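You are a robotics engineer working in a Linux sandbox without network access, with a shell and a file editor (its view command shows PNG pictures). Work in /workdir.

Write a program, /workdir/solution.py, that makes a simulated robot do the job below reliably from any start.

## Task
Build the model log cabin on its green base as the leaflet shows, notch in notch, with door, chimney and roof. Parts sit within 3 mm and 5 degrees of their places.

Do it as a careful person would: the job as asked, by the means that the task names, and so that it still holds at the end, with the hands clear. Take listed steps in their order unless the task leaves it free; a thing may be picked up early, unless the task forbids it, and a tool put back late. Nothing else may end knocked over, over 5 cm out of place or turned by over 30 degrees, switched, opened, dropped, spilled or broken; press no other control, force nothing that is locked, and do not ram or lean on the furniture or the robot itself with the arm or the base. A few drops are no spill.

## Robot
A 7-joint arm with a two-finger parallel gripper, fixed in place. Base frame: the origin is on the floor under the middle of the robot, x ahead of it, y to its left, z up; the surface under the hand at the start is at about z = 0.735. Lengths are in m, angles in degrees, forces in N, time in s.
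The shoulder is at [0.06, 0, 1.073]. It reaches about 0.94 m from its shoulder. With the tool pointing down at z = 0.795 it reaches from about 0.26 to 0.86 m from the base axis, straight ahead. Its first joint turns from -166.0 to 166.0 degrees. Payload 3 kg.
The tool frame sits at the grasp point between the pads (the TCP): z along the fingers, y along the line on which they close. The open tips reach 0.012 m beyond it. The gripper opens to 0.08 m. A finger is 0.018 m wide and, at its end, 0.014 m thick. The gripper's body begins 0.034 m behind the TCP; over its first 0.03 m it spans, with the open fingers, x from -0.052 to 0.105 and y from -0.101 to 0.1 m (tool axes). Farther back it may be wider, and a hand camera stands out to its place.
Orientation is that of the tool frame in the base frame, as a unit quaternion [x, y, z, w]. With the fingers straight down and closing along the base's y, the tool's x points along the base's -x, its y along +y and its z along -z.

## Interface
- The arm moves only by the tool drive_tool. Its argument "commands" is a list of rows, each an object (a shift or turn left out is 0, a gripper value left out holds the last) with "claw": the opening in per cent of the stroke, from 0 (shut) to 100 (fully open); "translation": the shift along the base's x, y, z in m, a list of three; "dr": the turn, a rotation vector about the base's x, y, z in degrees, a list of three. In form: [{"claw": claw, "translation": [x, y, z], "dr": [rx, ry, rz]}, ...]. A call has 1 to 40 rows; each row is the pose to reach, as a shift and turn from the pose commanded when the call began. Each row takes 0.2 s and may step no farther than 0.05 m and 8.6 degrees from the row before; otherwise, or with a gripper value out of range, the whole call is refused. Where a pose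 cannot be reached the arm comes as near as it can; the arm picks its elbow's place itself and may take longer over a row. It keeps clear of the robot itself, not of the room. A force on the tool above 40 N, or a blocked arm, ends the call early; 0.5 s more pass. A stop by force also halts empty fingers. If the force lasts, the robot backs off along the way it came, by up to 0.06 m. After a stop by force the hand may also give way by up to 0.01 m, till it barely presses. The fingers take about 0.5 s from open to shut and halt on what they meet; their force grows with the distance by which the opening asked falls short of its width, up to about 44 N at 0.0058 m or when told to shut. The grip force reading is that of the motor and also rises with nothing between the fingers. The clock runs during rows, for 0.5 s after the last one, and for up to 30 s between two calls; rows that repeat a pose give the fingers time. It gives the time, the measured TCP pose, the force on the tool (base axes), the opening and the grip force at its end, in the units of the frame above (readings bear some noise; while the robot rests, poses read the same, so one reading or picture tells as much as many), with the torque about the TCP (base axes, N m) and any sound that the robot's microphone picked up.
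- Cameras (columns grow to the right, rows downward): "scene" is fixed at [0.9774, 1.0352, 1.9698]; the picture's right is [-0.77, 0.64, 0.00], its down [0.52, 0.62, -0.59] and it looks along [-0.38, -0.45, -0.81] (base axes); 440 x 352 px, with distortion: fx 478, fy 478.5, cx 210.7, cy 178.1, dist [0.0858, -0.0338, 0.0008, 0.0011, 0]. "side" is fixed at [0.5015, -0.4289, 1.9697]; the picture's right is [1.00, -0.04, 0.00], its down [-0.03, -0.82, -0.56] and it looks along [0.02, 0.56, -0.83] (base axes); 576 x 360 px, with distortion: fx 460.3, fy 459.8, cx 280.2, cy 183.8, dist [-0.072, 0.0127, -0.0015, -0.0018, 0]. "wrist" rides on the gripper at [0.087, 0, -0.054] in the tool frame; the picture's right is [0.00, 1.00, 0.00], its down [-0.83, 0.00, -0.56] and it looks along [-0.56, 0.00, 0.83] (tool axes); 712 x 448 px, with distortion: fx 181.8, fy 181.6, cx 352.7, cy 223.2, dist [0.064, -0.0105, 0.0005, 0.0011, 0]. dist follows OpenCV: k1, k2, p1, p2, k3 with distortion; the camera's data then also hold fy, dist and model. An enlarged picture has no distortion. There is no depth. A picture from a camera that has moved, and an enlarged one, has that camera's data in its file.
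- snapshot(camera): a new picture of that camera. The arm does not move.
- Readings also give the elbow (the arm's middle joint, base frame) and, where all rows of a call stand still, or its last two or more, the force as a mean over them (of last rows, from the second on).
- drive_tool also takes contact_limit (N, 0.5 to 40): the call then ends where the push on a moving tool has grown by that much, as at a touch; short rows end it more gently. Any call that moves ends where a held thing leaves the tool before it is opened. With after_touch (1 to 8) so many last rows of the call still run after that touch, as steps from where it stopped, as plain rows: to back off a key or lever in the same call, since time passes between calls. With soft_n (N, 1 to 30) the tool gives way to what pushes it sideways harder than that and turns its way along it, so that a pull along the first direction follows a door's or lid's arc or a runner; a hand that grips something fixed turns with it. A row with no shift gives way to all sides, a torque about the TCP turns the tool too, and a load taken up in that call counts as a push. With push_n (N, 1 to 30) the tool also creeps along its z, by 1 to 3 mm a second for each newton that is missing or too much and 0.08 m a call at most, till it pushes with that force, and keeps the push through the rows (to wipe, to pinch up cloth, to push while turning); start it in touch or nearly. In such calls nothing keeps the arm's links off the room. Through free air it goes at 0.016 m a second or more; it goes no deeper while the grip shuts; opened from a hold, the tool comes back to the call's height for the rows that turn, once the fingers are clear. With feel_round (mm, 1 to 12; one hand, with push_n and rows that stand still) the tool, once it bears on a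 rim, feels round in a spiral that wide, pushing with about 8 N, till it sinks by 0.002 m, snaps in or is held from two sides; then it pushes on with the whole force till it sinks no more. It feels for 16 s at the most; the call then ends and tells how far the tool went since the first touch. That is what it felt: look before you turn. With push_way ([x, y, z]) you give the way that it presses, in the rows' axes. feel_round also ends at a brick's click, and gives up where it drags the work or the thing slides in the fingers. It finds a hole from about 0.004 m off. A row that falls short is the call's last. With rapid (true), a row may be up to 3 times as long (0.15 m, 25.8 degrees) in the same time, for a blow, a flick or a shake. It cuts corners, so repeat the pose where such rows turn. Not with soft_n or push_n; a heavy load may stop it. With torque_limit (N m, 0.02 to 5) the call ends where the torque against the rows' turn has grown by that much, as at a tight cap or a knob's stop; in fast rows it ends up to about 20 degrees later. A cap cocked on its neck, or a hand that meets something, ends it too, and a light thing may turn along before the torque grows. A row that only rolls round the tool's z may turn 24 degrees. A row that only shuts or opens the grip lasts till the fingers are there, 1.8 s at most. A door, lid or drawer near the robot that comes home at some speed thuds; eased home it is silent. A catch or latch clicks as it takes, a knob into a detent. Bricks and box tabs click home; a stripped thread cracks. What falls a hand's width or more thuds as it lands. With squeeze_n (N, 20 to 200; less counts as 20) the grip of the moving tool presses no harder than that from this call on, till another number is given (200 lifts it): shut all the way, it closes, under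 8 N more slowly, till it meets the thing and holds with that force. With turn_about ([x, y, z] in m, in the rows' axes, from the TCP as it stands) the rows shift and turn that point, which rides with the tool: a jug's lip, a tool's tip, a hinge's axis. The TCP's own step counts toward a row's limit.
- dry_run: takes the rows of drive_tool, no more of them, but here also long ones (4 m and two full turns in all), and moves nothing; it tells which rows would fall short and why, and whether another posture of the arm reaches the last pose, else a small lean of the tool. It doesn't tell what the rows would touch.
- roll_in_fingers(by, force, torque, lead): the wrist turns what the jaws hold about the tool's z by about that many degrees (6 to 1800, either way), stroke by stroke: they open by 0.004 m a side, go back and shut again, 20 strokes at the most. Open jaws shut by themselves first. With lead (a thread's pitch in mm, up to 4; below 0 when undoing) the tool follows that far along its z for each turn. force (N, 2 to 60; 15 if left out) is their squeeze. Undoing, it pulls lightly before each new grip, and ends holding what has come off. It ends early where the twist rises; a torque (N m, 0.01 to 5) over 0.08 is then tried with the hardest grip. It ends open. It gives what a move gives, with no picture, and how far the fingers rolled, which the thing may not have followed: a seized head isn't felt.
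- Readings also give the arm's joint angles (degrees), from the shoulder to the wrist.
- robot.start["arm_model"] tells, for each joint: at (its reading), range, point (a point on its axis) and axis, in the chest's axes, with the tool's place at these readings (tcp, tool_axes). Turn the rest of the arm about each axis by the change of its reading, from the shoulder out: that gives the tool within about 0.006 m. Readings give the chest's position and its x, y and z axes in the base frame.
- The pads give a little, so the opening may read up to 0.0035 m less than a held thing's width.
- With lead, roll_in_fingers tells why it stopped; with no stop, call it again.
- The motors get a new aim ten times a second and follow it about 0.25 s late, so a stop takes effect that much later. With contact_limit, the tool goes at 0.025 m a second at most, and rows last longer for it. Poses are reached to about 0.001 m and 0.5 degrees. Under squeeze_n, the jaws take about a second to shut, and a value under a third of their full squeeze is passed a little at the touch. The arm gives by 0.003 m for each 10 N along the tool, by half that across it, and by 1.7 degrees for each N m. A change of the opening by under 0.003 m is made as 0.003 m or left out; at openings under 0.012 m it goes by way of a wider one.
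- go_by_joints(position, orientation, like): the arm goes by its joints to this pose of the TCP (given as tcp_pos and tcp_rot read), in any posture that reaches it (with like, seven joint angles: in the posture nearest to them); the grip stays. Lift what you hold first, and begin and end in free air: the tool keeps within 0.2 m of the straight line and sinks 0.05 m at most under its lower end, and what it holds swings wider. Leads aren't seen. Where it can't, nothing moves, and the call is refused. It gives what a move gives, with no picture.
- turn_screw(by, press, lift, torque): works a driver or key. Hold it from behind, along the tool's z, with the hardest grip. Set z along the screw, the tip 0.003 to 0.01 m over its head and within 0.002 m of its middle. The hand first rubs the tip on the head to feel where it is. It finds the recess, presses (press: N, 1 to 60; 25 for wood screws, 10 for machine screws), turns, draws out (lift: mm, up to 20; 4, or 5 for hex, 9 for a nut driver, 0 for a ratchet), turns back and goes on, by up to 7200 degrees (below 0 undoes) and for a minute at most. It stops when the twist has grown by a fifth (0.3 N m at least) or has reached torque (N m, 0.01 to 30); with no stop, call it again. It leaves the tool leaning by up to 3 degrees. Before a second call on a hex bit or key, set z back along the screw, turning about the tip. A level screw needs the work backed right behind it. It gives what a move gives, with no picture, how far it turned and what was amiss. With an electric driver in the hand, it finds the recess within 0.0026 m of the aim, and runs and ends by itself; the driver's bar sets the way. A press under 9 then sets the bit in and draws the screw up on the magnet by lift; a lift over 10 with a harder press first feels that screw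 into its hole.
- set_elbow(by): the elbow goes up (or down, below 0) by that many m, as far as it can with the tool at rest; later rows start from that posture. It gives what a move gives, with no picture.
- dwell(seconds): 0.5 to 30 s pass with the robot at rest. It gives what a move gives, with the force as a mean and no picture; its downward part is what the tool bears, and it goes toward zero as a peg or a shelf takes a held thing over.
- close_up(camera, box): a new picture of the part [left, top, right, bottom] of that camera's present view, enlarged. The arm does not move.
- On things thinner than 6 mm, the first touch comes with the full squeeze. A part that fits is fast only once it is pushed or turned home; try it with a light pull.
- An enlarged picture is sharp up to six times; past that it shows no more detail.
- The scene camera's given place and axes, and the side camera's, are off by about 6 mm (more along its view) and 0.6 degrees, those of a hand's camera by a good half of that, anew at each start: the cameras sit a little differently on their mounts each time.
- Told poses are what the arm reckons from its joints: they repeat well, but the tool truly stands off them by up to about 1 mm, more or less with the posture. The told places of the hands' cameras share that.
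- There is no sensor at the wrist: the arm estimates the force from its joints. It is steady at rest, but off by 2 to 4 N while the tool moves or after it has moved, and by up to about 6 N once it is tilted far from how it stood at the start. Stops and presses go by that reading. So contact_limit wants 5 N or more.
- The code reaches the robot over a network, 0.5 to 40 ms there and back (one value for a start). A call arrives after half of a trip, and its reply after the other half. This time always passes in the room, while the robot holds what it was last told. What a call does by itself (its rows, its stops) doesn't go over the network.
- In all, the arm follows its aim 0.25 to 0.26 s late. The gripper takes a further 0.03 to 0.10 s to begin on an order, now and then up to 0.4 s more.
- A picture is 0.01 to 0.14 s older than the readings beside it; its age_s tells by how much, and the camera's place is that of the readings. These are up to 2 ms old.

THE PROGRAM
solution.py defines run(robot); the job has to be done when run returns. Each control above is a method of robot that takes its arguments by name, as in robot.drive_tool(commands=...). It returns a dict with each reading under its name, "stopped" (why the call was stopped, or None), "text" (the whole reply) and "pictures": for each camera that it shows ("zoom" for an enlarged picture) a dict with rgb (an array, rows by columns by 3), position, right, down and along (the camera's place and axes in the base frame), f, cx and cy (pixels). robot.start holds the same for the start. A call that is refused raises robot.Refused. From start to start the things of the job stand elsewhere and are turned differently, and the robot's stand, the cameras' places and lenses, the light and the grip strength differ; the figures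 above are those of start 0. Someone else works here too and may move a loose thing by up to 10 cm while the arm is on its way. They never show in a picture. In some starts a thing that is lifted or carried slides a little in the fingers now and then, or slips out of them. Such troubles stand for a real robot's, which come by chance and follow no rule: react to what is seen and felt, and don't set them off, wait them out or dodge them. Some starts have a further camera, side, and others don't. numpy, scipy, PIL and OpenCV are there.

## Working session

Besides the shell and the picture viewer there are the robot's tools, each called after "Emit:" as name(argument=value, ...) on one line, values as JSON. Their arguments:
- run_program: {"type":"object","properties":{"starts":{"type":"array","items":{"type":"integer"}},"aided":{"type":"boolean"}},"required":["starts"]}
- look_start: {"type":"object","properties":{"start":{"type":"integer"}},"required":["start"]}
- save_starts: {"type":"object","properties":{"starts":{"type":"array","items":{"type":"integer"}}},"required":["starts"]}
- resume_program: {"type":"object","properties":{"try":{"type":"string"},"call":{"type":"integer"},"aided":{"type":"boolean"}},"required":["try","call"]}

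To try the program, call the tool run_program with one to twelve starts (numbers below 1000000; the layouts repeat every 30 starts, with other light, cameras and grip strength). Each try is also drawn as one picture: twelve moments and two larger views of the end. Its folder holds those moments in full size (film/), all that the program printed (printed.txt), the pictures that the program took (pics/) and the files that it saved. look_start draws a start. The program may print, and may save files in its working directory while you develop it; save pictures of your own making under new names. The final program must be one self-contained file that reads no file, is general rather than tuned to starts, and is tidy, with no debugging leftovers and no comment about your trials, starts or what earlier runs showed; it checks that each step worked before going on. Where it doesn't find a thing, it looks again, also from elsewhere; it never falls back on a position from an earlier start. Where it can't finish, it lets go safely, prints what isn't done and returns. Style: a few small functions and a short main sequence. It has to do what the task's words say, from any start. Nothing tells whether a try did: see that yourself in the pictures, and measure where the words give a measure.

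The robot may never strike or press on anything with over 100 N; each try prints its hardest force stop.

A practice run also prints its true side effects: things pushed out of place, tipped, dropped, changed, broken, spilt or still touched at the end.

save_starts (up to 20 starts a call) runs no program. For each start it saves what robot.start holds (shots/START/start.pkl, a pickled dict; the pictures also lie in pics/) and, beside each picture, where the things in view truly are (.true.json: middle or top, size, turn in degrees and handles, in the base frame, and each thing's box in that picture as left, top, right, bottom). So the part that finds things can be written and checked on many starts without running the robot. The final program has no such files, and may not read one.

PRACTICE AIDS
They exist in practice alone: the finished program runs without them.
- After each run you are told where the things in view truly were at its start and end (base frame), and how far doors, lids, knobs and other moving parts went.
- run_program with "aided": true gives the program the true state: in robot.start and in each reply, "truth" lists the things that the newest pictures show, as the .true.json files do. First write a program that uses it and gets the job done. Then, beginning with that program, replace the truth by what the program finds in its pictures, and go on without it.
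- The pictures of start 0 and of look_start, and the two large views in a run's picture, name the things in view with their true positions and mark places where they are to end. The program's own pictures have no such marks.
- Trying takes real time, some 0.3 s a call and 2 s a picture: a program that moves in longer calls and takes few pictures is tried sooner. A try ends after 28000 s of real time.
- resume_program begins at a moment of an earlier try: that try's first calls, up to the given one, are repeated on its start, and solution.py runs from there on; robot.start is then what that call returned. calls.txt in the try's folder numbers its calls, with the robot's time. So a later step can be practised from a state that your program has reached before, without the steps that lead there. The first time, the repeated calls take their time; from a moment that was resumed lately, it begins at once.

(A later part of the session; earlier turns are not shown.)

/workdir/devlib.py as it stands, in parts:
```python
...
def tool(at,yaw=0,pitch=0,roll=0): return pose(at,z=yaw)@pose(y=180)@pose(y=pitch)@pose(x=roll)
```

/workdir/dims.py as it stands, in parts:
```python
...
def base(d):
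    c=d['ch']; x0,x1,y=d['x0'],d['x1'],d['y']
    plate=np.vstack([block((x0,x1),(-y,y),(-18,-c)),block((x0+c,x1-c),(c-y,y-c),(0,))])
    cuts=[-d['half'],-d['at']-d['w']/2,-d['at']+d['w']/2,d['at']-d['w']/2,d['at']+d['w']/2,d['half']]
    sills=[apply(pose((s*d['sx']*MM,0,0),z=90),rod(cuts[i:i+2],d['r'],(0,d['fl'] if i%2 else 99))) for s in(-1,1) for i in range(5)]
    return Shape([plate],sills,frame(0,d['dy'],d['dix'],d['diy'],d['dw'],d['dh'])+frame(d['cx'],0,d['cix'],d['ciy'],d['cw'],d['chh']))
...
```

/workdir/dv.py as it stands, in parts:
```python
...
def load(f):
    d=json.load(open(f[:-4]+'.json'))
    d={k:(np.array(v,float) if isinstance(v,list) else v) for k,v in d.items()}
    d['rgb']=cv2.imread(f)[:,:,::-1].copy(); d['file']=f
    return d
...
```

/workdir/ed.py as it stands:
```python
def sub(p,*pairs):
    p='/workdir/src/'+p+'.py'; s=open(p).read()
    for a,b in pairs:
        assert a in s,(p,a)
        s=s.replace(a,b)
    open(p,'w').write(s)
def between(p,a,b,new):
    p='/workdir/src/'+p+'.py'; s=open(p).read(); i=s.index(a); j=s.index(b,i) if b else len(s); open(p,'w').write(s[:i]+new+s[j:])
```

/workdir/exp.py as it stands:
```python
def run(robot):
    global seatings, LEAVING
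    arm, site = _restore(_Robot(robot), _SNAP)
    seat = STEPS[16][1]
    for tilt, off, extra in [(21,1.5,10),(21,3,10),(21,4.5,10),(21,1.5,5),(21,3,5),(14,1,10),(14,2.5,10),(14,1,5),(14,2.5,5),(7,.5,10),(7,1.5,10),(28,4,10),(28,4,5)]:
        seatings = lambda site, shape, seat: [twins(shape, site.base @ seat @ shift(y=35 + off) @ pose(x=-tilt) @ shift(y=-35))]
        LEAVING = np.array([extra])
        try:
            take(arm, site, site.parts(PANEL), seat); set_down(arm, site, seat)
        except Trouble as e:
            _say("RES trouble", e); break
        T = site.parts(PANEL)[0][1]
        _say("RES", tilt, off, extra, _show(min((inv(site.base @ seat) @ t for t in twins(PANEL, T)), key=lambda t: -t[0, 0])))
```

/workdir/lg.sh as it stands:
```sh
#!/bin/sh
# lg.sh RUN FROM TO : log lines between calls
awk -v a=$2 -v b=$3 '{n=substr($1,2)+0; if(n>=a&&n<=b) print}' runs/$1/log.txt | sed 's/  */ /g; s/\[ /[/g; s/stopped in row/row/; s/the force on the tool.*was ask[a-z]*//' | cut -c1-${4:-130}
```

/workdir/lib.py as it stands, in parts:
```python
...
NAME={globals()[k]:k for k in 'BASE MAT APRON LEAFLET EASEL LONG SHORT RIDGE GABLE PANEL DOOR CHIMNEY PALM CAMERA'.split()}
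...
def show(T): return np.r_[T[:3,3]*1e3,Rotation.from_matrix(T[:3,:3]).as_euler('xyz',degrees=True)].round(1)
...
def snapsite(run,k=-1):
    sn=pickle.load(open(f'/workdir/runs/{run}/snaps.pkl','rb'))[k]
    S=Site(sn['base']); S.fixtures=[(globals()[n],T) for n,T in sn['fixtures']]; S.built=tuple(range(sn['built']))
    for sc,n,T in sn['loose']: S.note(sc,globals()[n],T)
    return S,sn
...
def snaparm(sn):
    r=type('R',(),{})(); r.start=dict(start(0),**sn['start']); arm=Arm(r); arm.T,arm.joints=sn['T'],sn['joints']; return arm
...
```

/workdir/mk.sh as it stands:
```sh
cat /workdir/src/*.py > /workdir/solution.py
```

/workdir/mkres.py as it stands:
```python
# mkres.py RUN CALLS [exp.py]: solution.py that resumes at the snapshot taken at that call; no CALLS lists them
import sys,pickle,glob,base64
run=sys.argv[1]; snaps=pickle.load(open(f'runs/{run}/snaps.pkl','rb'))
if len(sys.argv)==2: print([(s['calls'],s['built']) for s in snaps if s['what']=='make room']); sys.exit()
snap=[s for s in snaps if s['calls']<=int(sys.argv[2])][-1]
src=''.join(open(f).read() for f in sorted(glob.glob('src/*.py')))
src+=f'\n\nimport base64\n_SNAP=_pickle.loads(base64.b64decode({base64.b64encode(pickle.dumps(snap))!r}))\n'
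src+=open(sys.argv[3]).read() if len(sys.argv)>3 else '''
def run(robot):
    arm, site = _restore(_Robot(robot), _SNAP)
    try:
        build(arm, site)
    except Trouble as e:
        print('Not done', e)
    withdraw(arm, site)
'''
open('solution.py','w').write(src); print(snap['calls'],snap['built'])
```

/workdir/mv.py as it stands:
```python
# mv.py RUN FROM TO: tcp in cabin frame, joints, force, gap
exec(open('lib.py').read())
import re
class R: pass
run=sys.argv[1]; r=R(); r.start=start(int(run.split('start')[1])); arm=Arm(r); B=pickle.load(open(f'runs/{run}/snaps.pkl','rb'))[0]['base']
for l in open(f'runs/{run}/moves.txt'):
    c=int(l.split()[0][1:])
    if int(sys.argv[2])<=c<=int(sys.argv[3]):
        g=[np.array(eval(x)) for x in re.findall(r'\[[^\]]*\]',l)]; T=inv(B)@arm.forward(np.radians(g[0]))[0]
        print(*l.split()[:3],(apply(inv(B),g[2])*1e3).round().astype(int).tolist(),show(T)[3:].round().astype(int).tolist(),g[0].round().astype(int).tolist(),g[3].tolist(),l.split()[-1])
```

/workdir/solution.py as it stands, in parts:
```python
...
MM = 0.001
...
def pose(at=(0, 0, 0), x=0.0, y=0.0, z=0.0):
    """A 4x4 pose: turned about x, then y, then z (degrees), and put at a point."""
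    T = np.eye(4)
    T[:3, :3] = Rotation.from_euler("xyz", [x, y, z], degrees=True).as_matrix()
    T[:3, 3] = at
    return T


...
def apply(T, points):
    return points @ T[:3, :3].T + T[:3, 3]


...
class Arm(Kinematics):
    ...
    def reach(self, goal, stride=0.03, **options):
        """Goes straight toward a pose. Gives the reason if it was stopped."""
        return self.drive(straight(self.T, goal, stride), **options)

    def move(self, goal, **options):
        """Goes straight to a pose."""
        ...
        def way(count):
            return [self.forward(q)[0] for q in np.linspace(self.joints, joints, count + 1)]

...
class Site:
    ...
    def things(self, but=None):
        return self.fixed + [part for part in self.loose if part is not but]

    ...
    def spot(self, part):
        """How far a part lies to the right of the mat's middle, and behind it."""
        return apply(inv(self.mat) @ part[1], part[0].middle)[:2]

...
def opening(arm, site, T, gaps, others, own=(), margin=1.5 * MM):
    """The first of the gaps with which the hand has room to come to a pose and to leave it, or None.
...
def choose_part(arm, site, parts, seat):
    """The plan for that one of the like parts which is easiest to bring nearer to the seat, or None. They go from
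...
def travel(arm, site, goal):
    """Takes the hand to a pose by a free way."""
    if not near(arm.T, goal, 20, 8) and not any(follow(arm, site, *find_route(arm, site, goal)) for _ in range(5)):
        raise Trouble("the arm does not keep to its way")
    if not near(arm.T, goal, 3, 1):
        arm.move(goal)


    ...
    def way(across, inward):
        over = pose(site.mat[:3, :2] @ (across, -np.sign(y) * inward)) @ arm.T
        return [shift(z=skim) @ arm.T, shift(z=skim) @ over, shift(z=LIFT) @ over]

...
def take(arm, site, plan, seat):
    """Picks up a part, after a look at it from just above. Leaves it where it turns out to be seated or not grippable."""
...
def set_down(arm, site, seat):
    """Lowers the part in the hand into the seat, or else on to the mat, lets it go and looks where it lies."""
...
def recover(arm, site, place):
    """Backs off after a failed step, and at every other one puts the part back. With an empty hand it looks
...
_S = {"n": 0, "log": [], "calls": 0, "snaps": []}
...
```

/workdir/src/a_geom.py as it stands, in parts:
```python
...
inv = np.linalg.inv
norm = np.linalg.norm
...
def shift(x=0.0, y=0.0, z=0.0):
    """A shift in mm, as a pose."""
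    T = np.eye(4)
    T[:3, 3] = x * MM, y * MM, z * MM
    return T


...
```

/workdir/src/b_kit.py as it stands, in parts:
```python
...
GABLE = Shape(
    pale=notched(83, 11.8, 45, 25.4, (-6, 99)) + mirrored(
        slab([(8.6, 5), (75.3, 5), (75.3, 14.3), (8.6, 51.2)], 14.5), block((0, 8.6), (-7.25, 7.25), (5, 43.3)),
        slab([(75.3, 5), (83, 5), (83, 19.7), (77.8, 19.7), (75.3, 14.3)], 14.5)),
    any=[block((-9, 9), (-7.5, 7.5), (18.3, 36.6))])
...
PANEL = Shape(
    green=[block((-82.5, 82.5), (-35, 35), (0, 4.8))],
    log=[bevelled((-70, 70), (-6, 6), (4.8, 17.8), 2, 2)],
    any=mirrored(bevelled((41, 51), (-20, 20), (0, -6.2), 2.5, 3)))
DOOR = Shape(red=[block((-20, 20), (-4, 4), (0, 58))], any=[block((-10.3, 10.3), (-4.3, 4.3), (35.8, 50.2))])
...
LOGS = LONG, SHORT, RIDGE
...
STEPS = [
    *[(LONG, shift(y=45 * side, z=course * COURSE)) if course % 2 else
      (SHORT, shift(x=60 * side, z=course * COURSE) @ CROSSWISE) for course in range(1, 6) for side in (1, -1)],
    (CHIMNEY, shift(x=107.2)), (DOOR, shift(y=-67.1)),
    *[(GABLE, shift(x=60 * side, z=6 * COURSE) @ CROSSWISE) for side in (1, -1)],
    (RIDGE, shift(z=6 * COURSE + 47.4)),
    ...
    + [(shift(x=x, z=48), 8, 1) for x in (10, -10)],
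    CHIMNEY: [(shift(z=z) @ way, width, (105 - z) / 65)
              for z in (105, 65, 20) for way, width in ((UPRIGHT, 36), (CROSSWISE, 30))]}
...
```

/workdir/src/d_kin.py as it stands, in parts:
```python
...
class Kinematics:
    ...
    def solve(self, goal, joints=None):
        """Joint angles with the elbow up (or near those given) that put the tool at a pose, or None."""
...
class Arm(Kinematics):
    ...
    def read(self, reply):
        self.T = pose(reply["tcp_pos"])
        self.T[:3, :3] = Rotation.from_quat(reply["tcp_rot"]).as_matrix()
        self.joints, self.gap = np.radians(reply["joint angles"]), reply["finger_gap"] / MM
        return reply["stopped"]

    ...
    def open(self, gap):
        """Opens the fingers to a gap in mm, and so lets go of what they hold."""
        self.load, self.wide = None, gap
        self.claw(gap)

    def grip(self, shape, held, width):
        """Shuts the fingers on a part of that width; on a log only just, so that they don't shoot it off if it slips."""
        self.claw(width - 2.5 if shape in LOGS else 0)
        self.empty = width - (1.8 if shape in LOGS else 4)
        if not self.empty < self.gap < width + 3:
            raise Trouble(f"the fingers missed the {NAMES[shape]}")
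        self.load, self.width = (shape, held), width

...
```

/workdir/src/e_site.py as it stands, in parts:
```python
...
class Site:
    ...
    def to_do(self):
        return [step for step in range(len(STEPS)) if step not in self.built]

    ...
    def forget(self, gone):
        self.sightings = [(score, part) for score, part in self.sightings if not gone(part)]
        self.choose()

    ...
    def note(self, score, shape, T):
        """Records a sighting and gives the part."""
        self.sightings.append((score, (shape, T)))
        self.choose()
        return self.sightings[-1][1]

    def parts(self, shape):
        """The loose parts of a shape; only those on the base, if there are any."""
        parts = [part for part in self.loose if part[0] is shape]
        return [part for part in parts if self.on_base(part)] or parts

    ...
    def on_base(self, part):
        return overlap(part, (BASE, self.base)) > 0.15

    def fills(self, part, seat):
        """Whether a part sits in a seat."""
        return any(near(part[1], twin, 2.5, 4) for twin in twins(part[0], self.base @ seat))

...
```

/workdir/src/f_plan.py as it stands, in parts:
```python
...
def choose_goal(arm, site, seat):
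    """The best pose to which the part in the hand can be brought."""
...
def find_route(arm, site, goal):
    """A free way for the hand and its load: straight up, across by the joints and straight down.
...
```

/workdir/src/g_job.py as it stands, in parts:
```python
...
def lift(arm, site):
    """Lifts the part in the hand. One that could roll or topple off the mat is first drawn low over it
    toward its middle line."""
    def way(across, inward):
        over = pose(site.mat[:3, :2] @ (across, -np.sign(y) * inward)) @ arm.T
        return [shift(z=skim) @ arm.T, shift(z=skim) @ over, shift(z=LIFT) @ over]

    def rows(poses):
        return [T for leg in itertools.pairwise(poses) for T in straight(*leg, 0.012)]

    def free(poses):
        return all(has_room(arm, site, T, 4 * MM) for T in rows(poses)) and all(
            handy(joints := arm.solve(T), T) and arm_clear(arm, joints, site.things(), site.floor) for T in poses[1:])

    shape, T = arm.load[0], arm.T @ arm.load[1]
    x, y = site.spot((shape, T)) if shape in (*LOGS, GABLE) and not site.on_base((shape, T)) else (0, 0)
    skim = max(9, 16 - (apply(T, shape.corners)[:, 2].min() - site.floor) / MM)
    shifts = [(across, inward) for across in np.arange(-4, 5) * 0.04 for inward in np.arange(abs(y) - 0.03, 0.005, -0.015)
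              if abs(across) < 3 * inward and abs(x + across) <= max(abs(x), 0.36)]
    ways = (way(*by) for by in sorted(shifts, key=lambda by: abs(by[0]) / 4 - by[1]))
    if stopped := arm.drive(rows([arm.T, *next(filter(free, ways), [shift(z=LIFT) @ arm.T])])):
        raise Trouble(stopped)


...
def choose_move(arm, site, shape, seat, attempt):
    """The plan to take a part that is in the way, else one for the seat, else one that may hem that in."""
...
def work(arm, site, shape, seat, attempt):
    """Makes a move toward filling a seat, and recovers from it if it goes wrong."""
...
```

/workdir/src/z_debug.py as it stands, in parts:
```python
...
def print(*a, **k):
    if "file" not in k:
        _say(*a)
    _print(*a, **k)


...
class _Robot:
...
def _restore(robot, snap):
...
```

```bash
cd /workdir && export OMP_NUM_THREADS=1 OPENBLAS_NUM_THREADS=1 && cat > tmp/e.py <<'EOF'
from ed import *
sub('g_job',('''    """Lifts the part in the hand. One that could roll or topple off the mat is first drawn low over it
    toward its middle line."""''','''    """Lifts the part in the hand, after drawing it low toward the mat's middle line, where it cannot roll or topple off."""'''),
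('''if shape in (*LOGS, GABLE) and not site.on_base((shape, T)) else (0, 0)
    skim = max(9, 16''','''if shape is not PANEL and not site.on_base((shape, T)) else (0, 0)
    skim = max(16 if shape is DOOR else 9, 16'''))
EOF
PYTHONPATH=. python tmp/e.py
cat > t91.py <<'EOF'
# chimney and door lifts from real snapshots
exec(open('lib.py').read())
seen=set()
for f in sorted(glob.glob('runs/0[345]*/snaps.pkl'))[::-1]:
    run=f.split('/')[1]; s=int(run.split('start')[1])%30; sns=pickle.load(open(f,'rb')); k=[i for i,x in enumerate(sns) if x['built']==10]
    if s in seen or not k or s%2!=int(sys.argv[1]): continue
    seen.add(s); S,sn=snapsite(run,k[0]); arm=snaparm(sn); B=S.base; out=[]
    def drive(poses,**k): drive.last=poses
    arm.drive=drive; xy=lambda T: show(inv(B)@T)[:2].round().astype(int).tolist()
    for step in (10,11):
        shape,seat=STEPS[step]
        for attempt in range(3,7):
            try:
                plan=choose_move(arm,S,shape,seat,attempt); sh=plan.part[0]
                S.forget(lambda p:p is plan.part); arm.load=sh,inv(plan.grip); arm.gap=arm.width=plan.width; arm.T=plan.tool; arm.joints=arm.solve(arm.T)
                lift(arm,S); a,b=xy(arm.T@arm.load[1]),xy(drive.last[-1]@arm.load[1]); arm.T=drive.last[-1]; arm.joints=arm.solve(arm.T)
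                goal=choose_goal(arm,S,seat if sh is shape else None); find_route(arm,S,shift(z=25)@goal@plan.grip)
            except Trouble as e: out.append(f'!!! {step} {e}'); break
            out.append(f"{NAME[sh][0]}{a}>{b} lean{np.degrees(np.arccos(-plan.tool[2,2])):.0f} z{plan.grip[2,3]*1e3:.0f}")
            if norm((goal-B@seat)[:3,3])<.02: break
            S.note(1,sh,goal)
        S.built+=(step,)
    print(s,*out,flush=True)
EOF
(python t91.py 0 > tmp/a.txt 2>&1 & python t91.py 1 > tmp/b.txt 2>&1; wait); cat tmp/a.txt tmp/b.txt | sort -n | cut -c1-200; python mkres.py 054_start220 283
```

```text
0 C[410, 33]>[410, -20] lean0 z109 D[-381, 50]>[-341, -19] lean2 z54
1 C[443, 44]>[443, -18] lean16 z109 D[-379, 51]>[-379, -18] lean1 z54
2 C[428, 30]>[428, -19] lean0 z109 D[-379, 51]>[-379, -20] lean1 z54
3 C[450, 76]>[370, -19] lean0 z109 D[-379, 52]>[-379, -17] lean1 z54
4 C[448, 80]>[448, 10] lean30 z108 D[-380, 49]>[-220, -5] lean3 z54
5 C[380, 77]>[380, 45] lean3 z109 D[-379, 50]>[-259, -19] lean14 z54
6 C[450, 54]>[450, -3] lean0 z109 D[-380, 51]>[-380, 12] lean1 z54
7 C[477, -23]>[477, -30] lean28 z67 D[-380, 52]>[-340, -18] lean1 z54
8 C[442, 81]>[362, -20] lean0 z109 D[-377, 53]>[-377, -17] lean1 z54
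9 C[444, 48]>[444, -20] lean15 z109 D[-380, 50]>[-300, -19] lean2 z54
10 C[464, 53]>[463, -25] lean2 z20 C[-260, -64]>[-260, -82] lean30 z67 D[243, -179]>[243, -79] lean1 z54
11 C[404, 1]>[404, -23] lean4 z109 D[-381, 51]>[-381, -18] lean1 z54
12 !!! 10 no chimney can be gripped D[-381, 49]>[-381, -20] lean13 z54
13 C[376, 47]>[376, -20] lean0 z109 D[-379, 50]>[-380, -19] lean13 z54
14 C[433, 34]>[433, -21] lean15 z109 D[-380, 50]>[-300, -19] lean2 z54
15 C[442, 70]>[442, 40] lean15 z109 D[-381, 52]>[-301, -18] lean1 z54
16 C[434, 83]>[433, 42] lean31 z108 D[-380, 50]>[-260, -20] lean3 z54
17 C[410, 30]>[410, 30] lean1 z109 D[-379, 50]>[-260, -19] lean2 z54
18 C[474, -4]>[474, -10] lean3 z105 C[253, -53]>[213, -15] lean30 z107 D[-381, 48]>[-381, -21] lean1 z54
19 C[393, 62]>[393, -20] lean0 z109 D[-380, 51]>[-380, -19] lean1 z54
20 C[423, 32]>[423, -19] lean14 z109 D[-380, 50]>[-220, -4] lean1 z54
21 C[382, 80]>[382, -20] lean15 z109 D[-380, 52]>[-381, -3] lean1 z54
22 C[447, 46]>[407, -5] lean0 z109 D[-379, 51]>[-380, -18] lean0 z54
23 C[426, 32]>[426, 26] lean0 z109 D[-379, 53]>[-379, -16] lean1 z54
24 C[395, 31]>[395, -17] lean1 z109 D[-378, 50]>[-378, -18] lean1 z54
25 C[418, 20]>[418, -17] lean3 z109 D[-380, 49]>[-340, -20] lean3 z54
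26 C[477, -24]>[477, -24] lean17 z104 C[243, -152]>[243, -145] lean30 z107 D[-380, 50]>[-380, -18] lean2 z54
27 C[429, 70]>[389, -20] lean0 z109 D[-381, 50]>[-301, -19] lean2 z54
28 C[448, 71]>[368, -20] lean0 z109 D[-380, 50]>[-380, -19] lean2 z54
29 C[434, 32]>[433, -21] lean0 z109 D[-380, 51]>[-380, -19] lean1 z54
283 8
```

```bash
cd /workdir && cat > tmp/e.py <<'EOF'
from ed import *
sub('b_kit',("width, (105 - z) / 65)","width, ((105 - z) / 52) ** 2)"))
EOF
PYTHONPATH=. python tmp/e.py; cat > exp_one.py <<'EOF'
def run(robot):
    arm, site = _restore(_Robot(robot), _SNAP)
    shape, seat = STEPS[site.to_do[0]]
    for attempt in range(3):
        if not any(site.fills(part, seat) for part in site.parts(shape)):
            work(arm, site, shape, seat, attempt)
EOF
python mkres.py 054_start220 283 exp_one.py
```

```text
283 8
```

Emit:
resume_program(try="054_start220", call=283, aided=true)

```text
start 220: the program ran to its end; ended at 609 s after 42 calls; force stops 0; side effects: cabin long0 on the floor; picture: runs/056_start220/film.png
truly, at the start (base frame, m): model cabin base middle [0.47, 0.418, 0.759], turned -45.0 degrees; long toy log middle [0.142, 0.444, 0.747], turned -42.0 degrees; long toy log middle [0.214, 0.504, 0.756], turned -45.0 degrees; short toy log middle [0.518, 0.13, 0.756], turned -45.0 degrees; short toy log middle [0.554, 0.165, 0.756], turned -45.0 degrees; long toy log middle [0.25, 0.54, 0.756], turned -45.0 degrees; long toy log middle [0.285, 0.575, 0.756], turned -45.0 degrees; short toy log middle [0.589, 0.2, 0.756], turned -45.0 degrees; short toy log middle [0.624, 0.236, 0.756], turned -45.0 degrees; long toy log middle [0.32, 0.61, 0.756], turned -45.0 degrees; long toy log middle [0.287, 0.814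, 0.747], turned 149.0 degrees; toy gable middle [0.686, 0.246, 0.775], turned 129.0 degrees; toy roof panel middle [0.125, 0.705, 0.752], turned -19.0 degrees; toy gable middle [0.695, 0.306, 0.775], turned -45.0 degrees; toy roof panel middle [0.71, 0.024, 0.752], turned -24.0 degrees; toy ridge pole middle [0.303, 0.323, 0.752], turned -22.0 degrees
truly, at the end (base frame, m): model cabin base middle [0.47, 0.418, 0.759], turned -45.0 degrees; long toy log middle [-0.089, 0.388, 0.016], turned -34.0 degrees; long toy log middle [0.429, 0.396, 0.799], turned 135.0 degrees; short toy log middle [0.418, 0.471, 0.811], turned -135.0 degrees; short toy log middle [0.503, 0.386, 0.811], turned -135.0 degrees; long toy log middle [0.492, 0.46, 0.774], turned -45.0 degrees; long toy log middle [0.492, 0.46, 0.799], turned -45.0 degrees; short toy log middle [0.418, 0.47, 0.787], turned -135.0 degrees; short toy log middle [0.503, 0.386, 0.787], turned -134.0 degrees; long toy log middle [0.429, 0.396, 0.774], turned -45.0 degrees; long toy log middle [0.493, 0.46, 0.823], turned -45.0 degrees; toy gable middle [0.686, 0.246, 0.775], turned 129.0 degrees; toy roof panel middle [0.125, 0.705, 0.752], turned -19.0 degrees; toy gable middle [0.695, 0.306, 0.775], turned -45.0 degrees; toy roof panel middle [0.711, 0.024, 0.752], turned -24.0 degrees; toy ridge pole middle [0.322, 0.624, 0.752], turned -45.0 degrees
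```

```bash
cd /workdir && ./lg.sh 056_start220 0 2000 150 | grep -v "shows\| base "; ./lg.sh 054_start219 318 345 150 | grep -v "shows\| base "; python mv.py 054_start219 326 333
```

```text
c288 sight long log 0.77 [-395.5 149.4 -15. 47.3 0. 13.7] pic0
c291 sight long log 0.79 [-395.6 149.5 -15. 47.1 0.1 13.7] pic1
c293 take long log 0 [-350.5 158.6 -7.4 167.7 -0.1 -166.4] [46. 4.6 6.6 -145. 0. -180. ] 
c296 load long log 0.7 [-355.7 102.2 24.8 46.8 0. 13.4] [-0. -0.2 0.3 0.4 -0.1 0.2] pic2
c301 load long log 0.66 [-0.4 45.2 90.1 29.2 -0.3 -180. ] [-0.6 0.7 -0.3 0.8 -0.1 0.1] pic3
c304 down long log 0 [1.2 45.7 67.1 30. 0.1 -180. ] [0.8 -0.4 -0.9 -0. 0.1 -0. ] 
c307 seated long log 0.68 [0.6 43.2 64.1 15.1 -0. -179.9] [-0.6 0.5 -2.4 -14.9 0.1 0.1] pic4
c311 sight long log 0.75 [0.8 43.9 64.3 14.6 0.1 -179.9] pic5
c313 take long log 0 [0.7 44.3 68.1 175.2 0.1 0.3] [-0. 0.7 3.9 -170. 0. -180. ] 
c316 load long log 0.76 [1. 43.4 104.3 15.4 -0.2 -180. ] [0.3 0.2 0.3 -0.5 -0.1 0.2] pic6
c319 load long log 0.67 [-0.4 44.1 87.3 -0.4 -0.1 179.8] [0. 0.4 -0.4 0.3 0.1 0. ] pic7
c322 down long log 0 [0.9 45.4 62. 0.2 -0.1 179.9] [0.3 -0.5 -0.5 -0.2 -0.1 -0. ] 
c325 seated long log 0.73 [0.8 45.5 61.1 -0.2 -0.4 -179.9] [-0.3 -0.7 -0.6 -0.2 -0.4 0.1] pic8
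c319 down gable 0 [60. -1. 74.9 -0.2 0.1 -90.4] [0.4 0. -0.2 -0.2 -0.1 0. ] 
c322 seated gable 0.7 [60.3 -1.3 73.7 0.1 0.1 -90.4] [0.9 0.3 -1. 0.1 0.1 -0.1] pic84
c326 sight gable 0.72 [252.3 78.8 -6.8 0.2 0.1 -0.1] pic85
c328 take gable 0 [251.8 78.9 28.4 179.9 0.1 -0.2] [-0. -0. 35. 180. 0. 0.] 
c329 ! drive_tool row 1: the force on the tool passed its limit at 40 N (the [-0.3, -0.5, 1.0] 0.014 []
c331 load gable 0.65 [251.2 -20.8 34. -0.2 0. -0. ] [0.1 0.6 -0.5 -0.2 -0.1 -0.1] pic86
c336 load gable 0.63 [-59.2 0.3 99.4 0.1 0.3 -90.1] [0.4 -0.1 0.3 -0. -0.3 -0.1] pic87
c339 down gable 0 [-59.8 0.3 74.7 0. 0.2 -90.2] [-0.2 -0.6 -0.3 0. -0.2 -0.2] 
c342 seated gable 0.68 [-60.2 0.3 73.7 0. 0.2 -90.5] [0. 0.3 -0.7 0. 0.2 -0.1] pic88
c327 drive 503.4 [253, 78, 62] [-180, 0, 0] [26, 54, 0, 72, 0, 54, -108] [-1.4, -0.1, 0.3] 0.0299
c328 drive 505.5 [252, 79, 28] [180, 0, 0] [27, 58, 0, 70, 0, 52, -108] [0.0, -1.8, 1.5] 0.0299
c329 drive 506.4 [251, 79, 29] [-180, 0, 0] [27, 58, 0, 71, -1, 52, -108] [-0.3, -0.5, 1.0] 0.014
c330 drive 509.7 [251, -20, 69] [-180, 0, 0] [23, 37, 1, 102, -1, 41, -110] [-0.7, -0.9, 0.3] 0.014
c332 drive 511.7 [251, -20, 204] [-180, 0, 0] [24, 25, 0, 100, 0, 55, -110] [-0.5, 0.6, 0.1] 0.014
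c333 drive 515.7 [96, 9, 204] [-180, 0, -45] [40, 24, -1, 102, 0, 55, -52] [-0.5, -0.8, -0.7] 0.014
```

```bash
cd /workdir && cat > exp_knack.py <<'EOF'


_work2, _choose_grips = work, choose_grips


def choose_grips(arm, site, part, choices, *knack):
    n = len(site.built)
    if knack == (0, 0) and _S.get("force"):
        knack = (3, 0) if n < 4 else (0, (15, -30, -15, 30)[n % 4])
    return _choose_grips(arm, site, part, choices, *knack)


def _push(arm, site, at, way, by):
    for yaw in (90, -90, 0, 180):
        T = pose(at, y=180, z=np.degrees(np.arctan2(way[1], way[0])) - 90 + yaw)
        if opening(arm, site, T, [2], site.things()):
            arm.open(0)
            travel(arm, site, shift(z=50) @ T)
            arm.move(T)
            arm.reach(pose(way * by) @ T, stride=0.004)
            arm.reach(shift(z=80) @ arm.T)
            print("PUSHED")
            return


def work(arm, site, shape, seat, attempt):
    n = len(site.built)
    _S["force"] = False
    if n == 11 and not attempt:
        take(arm, site, choose_part(arm, site, site.parts(DOOR), None), None)
        set_down(arm, site, None)
        D = site.parts(DOOR)[0][1]
        _push(arm, site, (D @ shift(y=-19, z=60))[:3, 3], D[:3, 1], 0.022)
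        recover(arm, site, None)
    if n == 12 and not attempt:
        G = max(site.parts(GABLE), key=lambda p: site.spot(p)[1])[1]
        at = apply(inv(site.base), G[:3, 3]) / MM
        _push(arm, site, (site.base @ shift(at[0] + 18, at[1] - 24, at[2] + 46))[:3, 3], site.base[:3, 1], 0.016)
    _S["force"] = not attempt and n < 12
    _work2(arm, site, shape, seat, attempt)
EOF
sh mk.sh; cat exp_knack.py >> solution.py
```

```text
(no output)
```

Emit:
run_program(starts=[121,15,21], aided=true)

```text
start 121: the program ran to its end; ended at 1008 s after 650 calls; force stops 0; side effects: none; picture: runs/057_start121/film.png
truly, at the start (base frame, m): model cabin base middle [0.541, 0.348, 0.759], turned -45.0 degrees; long toy log middle [0.323, 0.246, 0.747], turned 138.0 degrees; long toy log middle [0.285, 0.434, 0.756], turned -45.0 degrees; short toy log middle [0.589, 0.059, 0.756], turned -45.0 degrees; short toy log middle [0.624, 0.094, 0.756], turned -45.0 degrees; long toy log middle [0.32, 0.469, 0.756], turned -45.0 degrees; long toy log middle [0.356, 0.504, 0.756], turned -45.0 degrees; short toy log middle [0.66, 0.13, 0.756], turned -45.0 degrees; short toy log middle [0.695, 0.165, 0.756], turned -45.0 degrees; long toy log middle [0.391, 0.54, 0.756], turned -45.0 degrees; long toy log middle [0.426, 0.575, 0.756], turned -45.0 degrees; toy gable middle [0.73, 0.2, 0.775], turned -45.0 degrees; toy roof panel middle [0.087, 0.647, 0.747], turned -147.0 degrees; toy gable middle [0.766, 0.236, 0.775], turned -45.0 degrees; toy roof panel middle [0.795, -0.04, 0.752], turned -172.0 degrees; toy ridge pole middle [0.426, 0.236, 0.752], turned -45.0 degrees
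truly, at the end (base frame, m): model cabin base middle [0.541, 0.348, 0.759], turned -45.0 degrees; long toy log middle [0.5, 0.326, 0.823], turned -45.0 degrees; long toy log middle [0.499, 0.325, 0.774], turned -45.0 degrees; short toy log middle [0.489, 0.4, 0.811], turned 45.0 degrees; short toy log middle [0.489, 0.4, 0.786], turned -135.0 degrees; long toy log middle [0.563, 0.389, 0.774], turned -44.0 degrees; long toy log middle [0.563, 0.389, 0.799], turned -45.0 degrees; short toy log middle [0.574, 0.315, 0.811], turned -135.0 degrees; short toy log middle [0.573, 0.315, 0.786], turned -135.0 degrees; long toy log middle [0.499, 0.325, 0.799], turned -45.0 degrees; long toy log middle [0.563, 0.39, 0.823], turned -45.0 degrees; toy gable middle [0.573, 0.315, 0.855], turned -135.0 degrees; toy roof panel middle [0.498, 0.324, 0.872], turned 135.0 degrees; toy gable middle [0.489, 0.4, 0.855], turned -135.0 degrees; toy roof panel middle [0.564, 0.391, 0.872], turned -45.0 degrees; toy ridge pole middle [0.531, 0.358, 0.883], turned -46.0 degrees
Trying again: the ridge pole is not where it was
Trying again: the fingers missed the long log
Trying again: the fingers missed the long log
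PUSHED
PUSHED
Trying again: a gable has moved

start 15: the program ran to its end; ended at 1106 s after 690 calls; force stops 0; side effects: none; picture: runs/057_start15/film.png
truly, at the start (base frame, m): model cabin base middle [0.505, 0.383, 0.759], turned -45.0 degrees; long toy log middle [0.214, 0.433, 0.756], turned -45.0 degrees; long toy log middle [0.25, 0.469, 0.756], turned -45.0 degrees; short toy log middle [0.554, 0.094, 0.756], turned -45.0 degrees; short toy log middle [0.605, 0.098, 0.756], turned 137.0 degrees; long toy log middle [0.285, 0.504, 0.756], turned -45.0 degrees; long toy log middle [0.32, 0.54, 0.756], turned -45.0 degrees; short toy log middle [0.624, 0.165, 0.756], turned -45.0 degrees; short toy log middle [0.66, 0.2, 0.756], turned -45.0 degrees; long toy log middle [0.412, 0.644, 0.754], turned -137.0 degrees; long toy log middle [0.316, 0.772, 0.752], turned 99.0 degrees; toy gable middle [0.695, 0.235, 0.775], turned -45.0 degrees; toy roof panel middle [0.151, 0.681, 0.752], turned -44.0 degrees; toy gable middle [0.73, 0.271, 0.775], turned -45.0 degrees; toy roof panel middle [0.771, 0.01, 0.752], turned 48.0 degrees; toy ridge pole middle [0.349, 0.27, 0.752], turned -38.0 degrees
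truly, at the end (base frame, m): model cabin base middle [0.505, 0.383, 0.759], turned -45.0 degrees; long toy log middle [0.528, 0.424, 0.823], turned -45.0 degrees; long toy log middle [0.464, 0.361, 0.799], turned -45.0 degrees; short toy log middle [0.454, 0.435, 0.811], turned 45.0 degrees; short toy log middle [0.539, 0.35, 0.811], turned 45.0 degrees; long toy log middle [0.464, 0.361, 0.774], turned -45.0 degrees; long toy log middle [0.528, 0.425, 0.799], turned -45.0 degrees; short toy log middle [0.453, 0.436, 0.786], turned -135.0 degrees; short toy log middle [0.538, 0.35, 0.786], turned -135.0 degrees; long toy log middle [0.528, 0.425, 0.774], turned -45.0 degrees; long toy log middle [0.464, 0.361, 0.823], turned -45.0 degrees; toy gable middle [0.454, 0.435, 0.855], turned 45.0 degrees; toy roof panel middle [0.464, 0.359, 0.872], turned -45.0 degrees; toy gable middle [0.539, 0.349, 0.855], turned -135.0 degrees; toy roof panel middle [0.53, 0.426, 0.872], turned 135.0 degrees; toy ridge pole middle [0.496, 0.393, 0.883], turned -45.0 degrees
Trying again: the long log is not where it was
Trying again: the short log slipped out of the fingers
PUSHED
Trying again: the fingers missed the door
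PUSHED
Trying again: the gable is not where it was
Trying again: the gable slipped out of the fingers
Trying again: the gable does not show in the fingers

start 21: the program ran to its end; ended at 1251 s after 744 calls; force stops 0; side effects: none; picture: runs/057_start21/film.png
truly, at the start (base frame, m): model cabin base middle [0.541, 0.348, 0.759], turned -45.0 degrees; long toy log middle [0.275, 0.281, 0.747], turned 134.0 degrees; long toy log middle [0.285, 0.433, 0.756], turned -45.0 degrees; short toy log middle [0.589, 0.059, 0.756], turned -45.0 degrees; short toy log middle [0.624, 0.094, 0.756], turned -45.0 degrees; long toy log middle [0.32, 0.469, 0.756], turned -45.0 degrees; long toy log middle [0.356, 0.504, 0.756], turned -45.0 degrees; short toy log middle [0.66, 0.129, 0.756], turned -45.0 degrees; short toy log middle [0.695, 0.165, 0.756], turned -45.0 degrees; long toy log middle [0.391, 0.54, 0.756], turned -45.0 degrees; long toy log middle [0.392, 0.674, 0.747], turned -44.0 degrees; toy gable middle [0.73, 0.2, 0.775], turned -45.0 degrees; toy roof panel middle [0.188, 0.613, 0.752], turned 139.0 degrees; toy gable middle [0.766, 0.235, 0.775], turned -45.0 degrees; toy roof panel middle [0.735, -0.066, 0.753], turned -99.0 degrees; toy ridge pole middle [0.426, 0.235, 0.752], turned -45.0 degrees
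truly, at the end (base frame, m): model cabin base middle [0.541, 0.348, 0.759], turned -45.0 degrees; long toy log middle [0.562, 0.39, 0.799], turned 135.0 degrees; long toy log middle [0.499, 0.325, 0.774], turned -45.0 degrees; short toy log middle [0.488, 0.4, 0.811], turned 45.0 degrees; short toy log middle [0.488, 0.4, 0.786], turned -135.0 degrees; long toy log middle [0.563, 0.389, 0.774], turned -45.0 degrees; long toy log middle [0.499, 0.326, 0.799], turned -45.0 degrees; short toy log middle [0.574, 0.315, 0.811], turned -135.0 degrees; short toy log middle [0.573, 0.316, 0.786], turned -135.0 degrees; long toy log middle [0.563, 0.389, 0.823], turned -45.0 degrees; long toy log middle [0.499, 0.325, 0.823], turned -45.0 degrees; toy gable middle [0.573, 0.314, 0.855], turned -135.0 degrees; toy roof panel middle [0.188, 0.613, 0.752], turned 139.0 degrees; toy gable middle [0.808, 0.277, 0.745], turned -45.0 degrees; toy roof panel middle [0.735, -0.066, 0.753], turned -99.0 degrees; toy ridge pole middle [0.273, 0.418, 0.752], turned -45.0 degrees
PUSHED
Trying again: the fingers missed the door
Trying again: there is no free way
Trying again: there is no free way
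Trying again: the door slipped out of the fingers
PUSHED
Trying again: a gable has moved
Trying again: no gable can be gripped
Trying again: no gable can be gripped
Trying again: no gable can be gripped
Trying again: no gable can be gripped
Trying again: no gable can be gripped
Trying again: no gable can be gripped
Trying again: no gable can be gripped
Trying again: no gable can be gripped
Trying again: no gable can be gripped
Trying again: no gable can be gripped
Trying again: no gable can be gripped
Trying again: no gable can be gripped
Trying again: no gable can be gripped
Trying again: no gable can be gripped
Not done: the gable could not be seated, so the steps from there on are left
```

```bash
cd /workdir; for s in 121 15 21; do echo == $s; grep -B3 -A0 "missed" runs/057_start$s/log.txt | grep "take\|missed" | sed 's/  */ /g' | cut -c1-110; n=$(grep -n PUSHED runs/057_start$s/log.txt | head -1 | cut -d: -f1); tail -n +$n runs/057_start$s/log.txt | grep "door\|gable\|Try\|PUSH\|!" | grep -v "shows\|down\|no gable\|seat gable" | sed 's/  */ /g; s/\[ /[/g; s/\.[0-9]* / /g; s/\.[0-9]*\]/]/g' | cut -c1-100; done
```

```text
== 121
c177 take long log 0 [-150.2 -247.6 -9.5 178.7 5.1 -117. ] [-81.4 6. 16.7 90. -90. 0. ] 
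c178 Trying again: the fingers missed the long log
c286 take long log 0 [-142.9 -247.8 -8. 179.6 3.9 -115.8] [ -81.4 6.2 17.7 -180. -85. -90. ] 
c287 Trying again: the fingers missed the long log
c396 PUSHED
c412 sight door 0 [-240 -48 -15 89 1 -90] pic100
c417 sight door 0 [-239 -47 -13 90 0 -90] pic101
c420 take door 0 [-291 -47 -0 -180 0 29] [0 13 52 90 90 0 ] 
c423 load door 0 [-235 -25 26 91 -0 -70] [8 0 0 -0 2 9] pic103
c426 load door 0 [-201 -47 9 87 0 -90] [1 -0 -1 0 -1 0] pic104
c428 load door 0 [-202 -48 11 90 0 -90] [-0 0 0 0 -0 0] pic105
c434 seated door 0 [-202 -46 -12 92 -1 -89] [-1 1 0 2 0 1] pic106
c438 sight door 0 [-203 -46 -15 88 -0 -89] pic107
c440 take door 0 [-260 -47 0 179 -43 0] [0 15 57 -180 45 90 ] 
c443 load door 0 [-203 -46 25 90 -0 -89] [-0 -0 0 0 2 -0] pic108
c448 load door 0 [-231 -52 5 -0 0 -29] [1 0 -0 -0 -0 -0] pic109
c454 seated door 0 [-231 -54 -18 -1 -0 -31] [0 -1 -0 -1 -0 -1] pic110
c459 sight door 0 [-230 -54 -18 -0 -0 -31] pic111
c461 take door 0 [-228 -49 36 179 0 58] [-0 4 53 180 0 90 ] 
c464 load door 0 [-231 -55 23 -1 -0 -31] [-0 0 -0 0 -1 0] pic112
c468 load door 0 [0 -67 27 0 0 179] [0 -0 -0 0 0 0] pic113
c471 ! drive_tool stopped in row 4: the force on the tool changed by as much as was aske [1.1, -0.1,
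c474 seated door 0 [-0 -67 -0 1 0 179] [0 0 -0 1 0 -0] pic114
c482 PUSHED
c486 sight gable 0 [251 29 -6 -0 -0 -0 ] pic115
c487 Trying again: a gable has moved
c502 sight gable 0 [252 119 -14 96 -0 179] pic120
c504 take gable 0 [182 103 -2 179 -6 -90] [70 11 -16 90 90 0 ] 
c507 load gable 0 [292 81 25 95 -0 179] [-0 0 0 0 -1 0 ] pic121
c513 load gable 0 [-239 -66 88 175 -89 64] [-0 -1 -0 0 0 0] pic122
c519 seated gable 0 [-239 -64 63 164 -89 75] [-1 0 0 -0 -0 -0 ] pic123
c525 sight gable 0 [252 29 -6 -0 -0 -0] pic124
c527 take gable 0 [216 29 23 179 -0 -0] [-36 -0 29 180 0 0] 
c530 load gable 0 [251 -19 32 0 -0 -0] [-0 -0 1 0 -0 0] pic125
c534 load gable 0 [60 0 100 0 0 -90] [-0 0 -0 0 -0 0] pic126
c540 seated gable 0 [59 -0 73 0 0 -89] [0 -0 -0 0 0 0] pic127
c545 sight gable 0 [-239 -63 64 172 -89 66] pic128
c547 take gable 0 [-222 -35 68 179 45 59 ] [2 0 33 180 -45 180 ] 
c550 load gable 0 [-240 -64 104 21 -89 -142] [0 0 -0 0 0 0] pic129
c554 load gable 0 [-59 1 98 -0 0 89] [-1 -0 -0 0 0 0] pic130
c560 seated gable 0 [-59 0 72 0 -0 89] [0 -0 -0 0 -0 -0] pic131
== 15
c394 take door 0 [-292.4 -47. -0.4 179.4 0.3 29.6] [ 0. 13.5 52. 90. 90. 0. ] 
c395 Trying again: the fingers missed the door
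c376 PUSHED
c387 sight door 0 [-241 -49 -15 89 1 -90] pic95
c391 sight door 0 [-239 -47 -13 90 -0 -90] pic96
c394 take door 0 [-292 -47 -0 179 0 29] [0 13 52 90 90 0 ] 
c395 Trying again: the fingers missed the door
c409 sight door 0 [-233 4 -14 89 0 -29] pic100
c411 take door 0 [-258 -41 -0 -179 0 60] [0 13 52 90 90 0 ] 
c414 load door 0 [-233 4 26 90 0 -28] [0 0 0 0 1 -1 ] pic101
c417 load door 0 [-201 -48 11 89 -0 -90] [0 -0 -0 -0 -0 -0] pic102
c423 seated door 0 [-202 -47 -15 88 0 -90] [-0 -1 -0 -1 -0 -0] pic103
c427 sight door 0 [-203 -48 -16 88 0 -90] pic104
c429 take door 0 [-260 -47 0 -180 -43 -0] [0 15 57 -180 45 90 ] 
c432 load door 0 [-203 -47 25 89 0 -90] [-0 0 -0 0 1 -0] pic105
c437 load door 0 [-231 -53 6 -0 0 -30 ] [0 -0 0 0 -0 0] pic106
c443 seated door 0 [-230 -54 -18 -1 0 -30 ] [1 -0 -0 -1 0 0] pic107
c447 sight door 0 [-230 -54 -18 -0 -0 -29] pic108
c449 take door 0 [-228 -50 35 179 0 60] [-0 4 53 180 0 90 ] 
c452 load door 0 [-230 -55 22 -1 0 -29] [0 0 -0 0 -1 0] pic109
c456 load door 0 [0 -67 24 0 0 180 ] [0 -0 -0 0 0 0 ] pic110
c462 seated door 0 [0 -68 -0 1 0 180 ] [-0 1 -0 1 0 0 ] pic111
c470 PUSHED
c474 sight gable 0 [250 34 1 3 4 0] pic112
c474 Trying again: the gable is not where it was
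c493 sight gable 0 [251 58 -6 80 0 179] pic117
c495 take gable 0 [330 60 2 170 0 179] [-78 8 3 90 0 0 ] 
c498 load gable 0 [251 -39 33 80 0 179] [0 -0 -0 0 -0 0 ] pic118
c505 load gable 0 [-223 -30 88 -80 87 159] [2 -0 -0 -0 -2 0] pic119
c507 load gable 0 [-219 -31 90 178 89 58 ] [-0 -0 -0 0 0 -0] pic120
c509 ! drive_tool stopped in row 2: the force on the tool changed by as much as was aske [0.0, -3.3,
c509 Trying again: the gable slipped out of the fingers
c529 sight gable 0 [251 115 -14 96 -0 -179] pic124
c531 take gable 0 [181 99 -1 179 -6 -89] [70 11 -16 90 90 0 ] 
c534 load gable 0 [251 114 25 96 -0 -179] [0 -0 0 0 -0 0] pic125
c540 load gable 0 [230 -49 89 -159 -89 -20] [0 -0 -1 0 0 -0] pic126
c546 seated gable 0 [231 -48 62 79 -89 100] [-2 -1 -0 -0 0 -0] pic127
c552 sight gable 0 [232 -45 63 -169 -89 -12] pic128
c554 take gable 0 [261 -46 100 -179 75 -0] [37 0 28 180 -15 180 ] 
c557 load gable 0 [243 -44 86 -2 -84 179] [16 -0 -3 1 5 0] pic129
c557 load gable 0 [249 -41 98 -0 -59 175] [-5 -3 4 4 30 2] pic129
c557 Trying again: the gable does not show in the fingers
c563 load gable 0 [61 -19 106 -1 7 89] [16 -0 1 1 7 0 ] pic130
c563 load gable 0 [63 -0 110 -2 12 88] [-4 -2 -3 2 13 1] pic130
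c565 load gable 0 [59 -6 98 0 -6 90 ] [10 0 -3 -1 -6 -0] pic131
c567 load gable 0 [60 0 98 0 0 90 ] [0 0 0 -0 0 -0 ] pic132
c573 seated gable 0 [60 0 73 0 0 90] [-0 -0 -0 0 0 0] pic133
c578 sight gable 0 [-144 -108 -6 95 0 -49 ] pic134
c581 sight gable 0 [-144 -108 -6 95 0 -49 ] pic135
c583 take gable 0 [-200 -51 0 -174 -14 -50] [-80 7 3 90 0 15 ] 
c586 load gable 0 [-144 -65 34 95 -0 -49] [0 -0 -0 0 0 0] pic136
c591 load gable 0 [-220 -32 89 -50 89 -170] [0 -0 -0 0 -0 0] pic137
c597 seated gable 0 [-221 -31 63 -99 89 141] [1 -0 0 -0 0 -0] pic138
c604 sight gable 0 [-223 -32 63 87 89 -32] pic139
c606 take gable 0 [-240 -63 65 178 -74 61] [-1 0 34 180 15 180 ] 
c609 load gable 0 [-222 -33 102 87 89 -32] [-0 0 0 -0 0 -0] pic140
c614 load gable 0 [-58 -0 97 -0 0 89] [1 -0 0 0 0 0] pic141
c620 seated gable 0 [-59 0 73 0 0 89] [0 0 -0 0 0 -0] pic142
c639 ! drive_tool stopped in row 4: the force on the tool changed by as much as was aske [-1.6, 1.8,
== 21
c338 take door 0 [-231.1 -77.4 -1.9 -180. 1.4 30. ] [ 0. 13.5 29. 90. 0. 0. ] 
c339 Trying again: the fingers missed the door
c325 PUSHED
c335 sight door 0 [-231 -48 -14 89 0 0 ] pic86
c338 take door 0 [-231 -77 -1 -180 1 30 ] [0 13 29 90 0 0 ] 
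c339 Trying again: the fingers missed the door
c352 sight door 0 [-231 -48 -15 88 -0 -0] pic90
c354 take door 0 [-231 -99 -0 -180 -1 -90] [0 13 52 90 -90 0 ] 
c357 load door 0 [-231 -48 26 89 0 -0] [0 0 -0 -0 -0 -0 ] pic91
c364 load door 0 [254 -72 11 90 -0 -0] [0 -0 0 0 -0 -0 ] pic92
c370 seated door 0 [254 -73 -14 88 -0 -0] [0 -0 0 -1 -0 0] pic93
c376 sight door 0 [254 -73 -15 89 -0 -0] pic94
c378 sight door 0 [254 -73 -15 88 -0 -0] pic95
c380 take door 0 [253 -130 1 179 -43 89] [0 15 57 -180 45 90 ] 
c383 load door 0 [214 -50 25 90 -0 0] [-0 0 0 0 1 -0] pic96
c383 Trying again: there is no free way
c400 sight door 0 [252 -72 -14 88 -0 0] pic99
c402 take door 0 [252 -124 0 -179 -1 -89] [0 13 52 90 -90 0 ] 
c405 load door 0 [252 -50 25 89 -0 -0] [-0 0 0 -0 -0 0] pic100
c408 load door 0 [254 -73 11 89 0 -0] [-0 -0 -0 -0 -0 0 ] pic101
c414 seated door 0 [254 -73 -14 88 -0 -0] [1 -0 0 -1 -0 0] pic102
c434 sight door 0 [255 -72 -15 88 -0 -0] pic109
c436 sight door 0 [255 -73 -15 88 -0 -0] pic110
c438 take door 0 [254 -130 1 -180 -43 89] [0 15 57 -180 45 90 ] 
c441 load door 0 [214 -50 25 90 -0 0] [-0 0 0 0 1 -0] pic111
c441 Trying again: there is no free way
c449 load door 0 [-229 -32 2 -0 -0 -30 ] [3 -0 1 -0 -0 0] pic112
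c451 load door 0 [-229 -33 8 -0 -0 -30] [0 0 -0 0 -0 0] pic113
c457 seated door 0 [-230 -32 -18 -1 0 -30] [-0 -0 -0 -1 0 -0 ] pic114
c462 sight door 0 [-229 -32 -18 -0 -0 -30] pic115
c464 take door 0 [-225 -22 37 179 0 59] [-0 9 56 180 0 90 ] 
c466 ! drive_tool stopped in row 5: the held thing left the tool; the commanded pose is [-0.6, 0.2, 
c466 Trying again: the door slipped out of the fingers
c478 sight door 0 [-231 -31 -18 -1 0 149] pic118
c480 take door 0 [-236 -40 36 -180 1 -120] [-0 9 56 180 0 90 ] 
c483 load door 0 [-231 -30 21 -1 -0 149] [0 0 -0 -0 -0 0] pic119
c487 load door 0 [0 -69 25 0 0 -179] [0 -0 -0 0 0 -0] pic120
c493 seated door 0 [-0 -68 -0 1 0 179] [-0 1 -0 1 0 -0] pic121
c501 PUSHED
c505 sight gable 0 [252 30 -7 0 0 -0] pic122
c506 Trying again: a gable has moved
c523 sight gable 0 [252 29 -6 0 0 -0] pic128
c525 take gable 0 [216 30 22 -179 0 0] [-36 -0 29 180 0 0] 
c528 load gable 0 [251 -20 32 0 0 0] [-0 -0 0 0 0 0 ] pic129
c532 load gable 0 [60 -0 100 0 -0 -89] [0 0 -0 -0 0 0 ] pic130
c538 seated gable 0 [60 -0 73 0 0 -89] [0 0 -0 0 0 0] pic131
c743 Not done: the gable could not be seated, so the steps from there on are left
```

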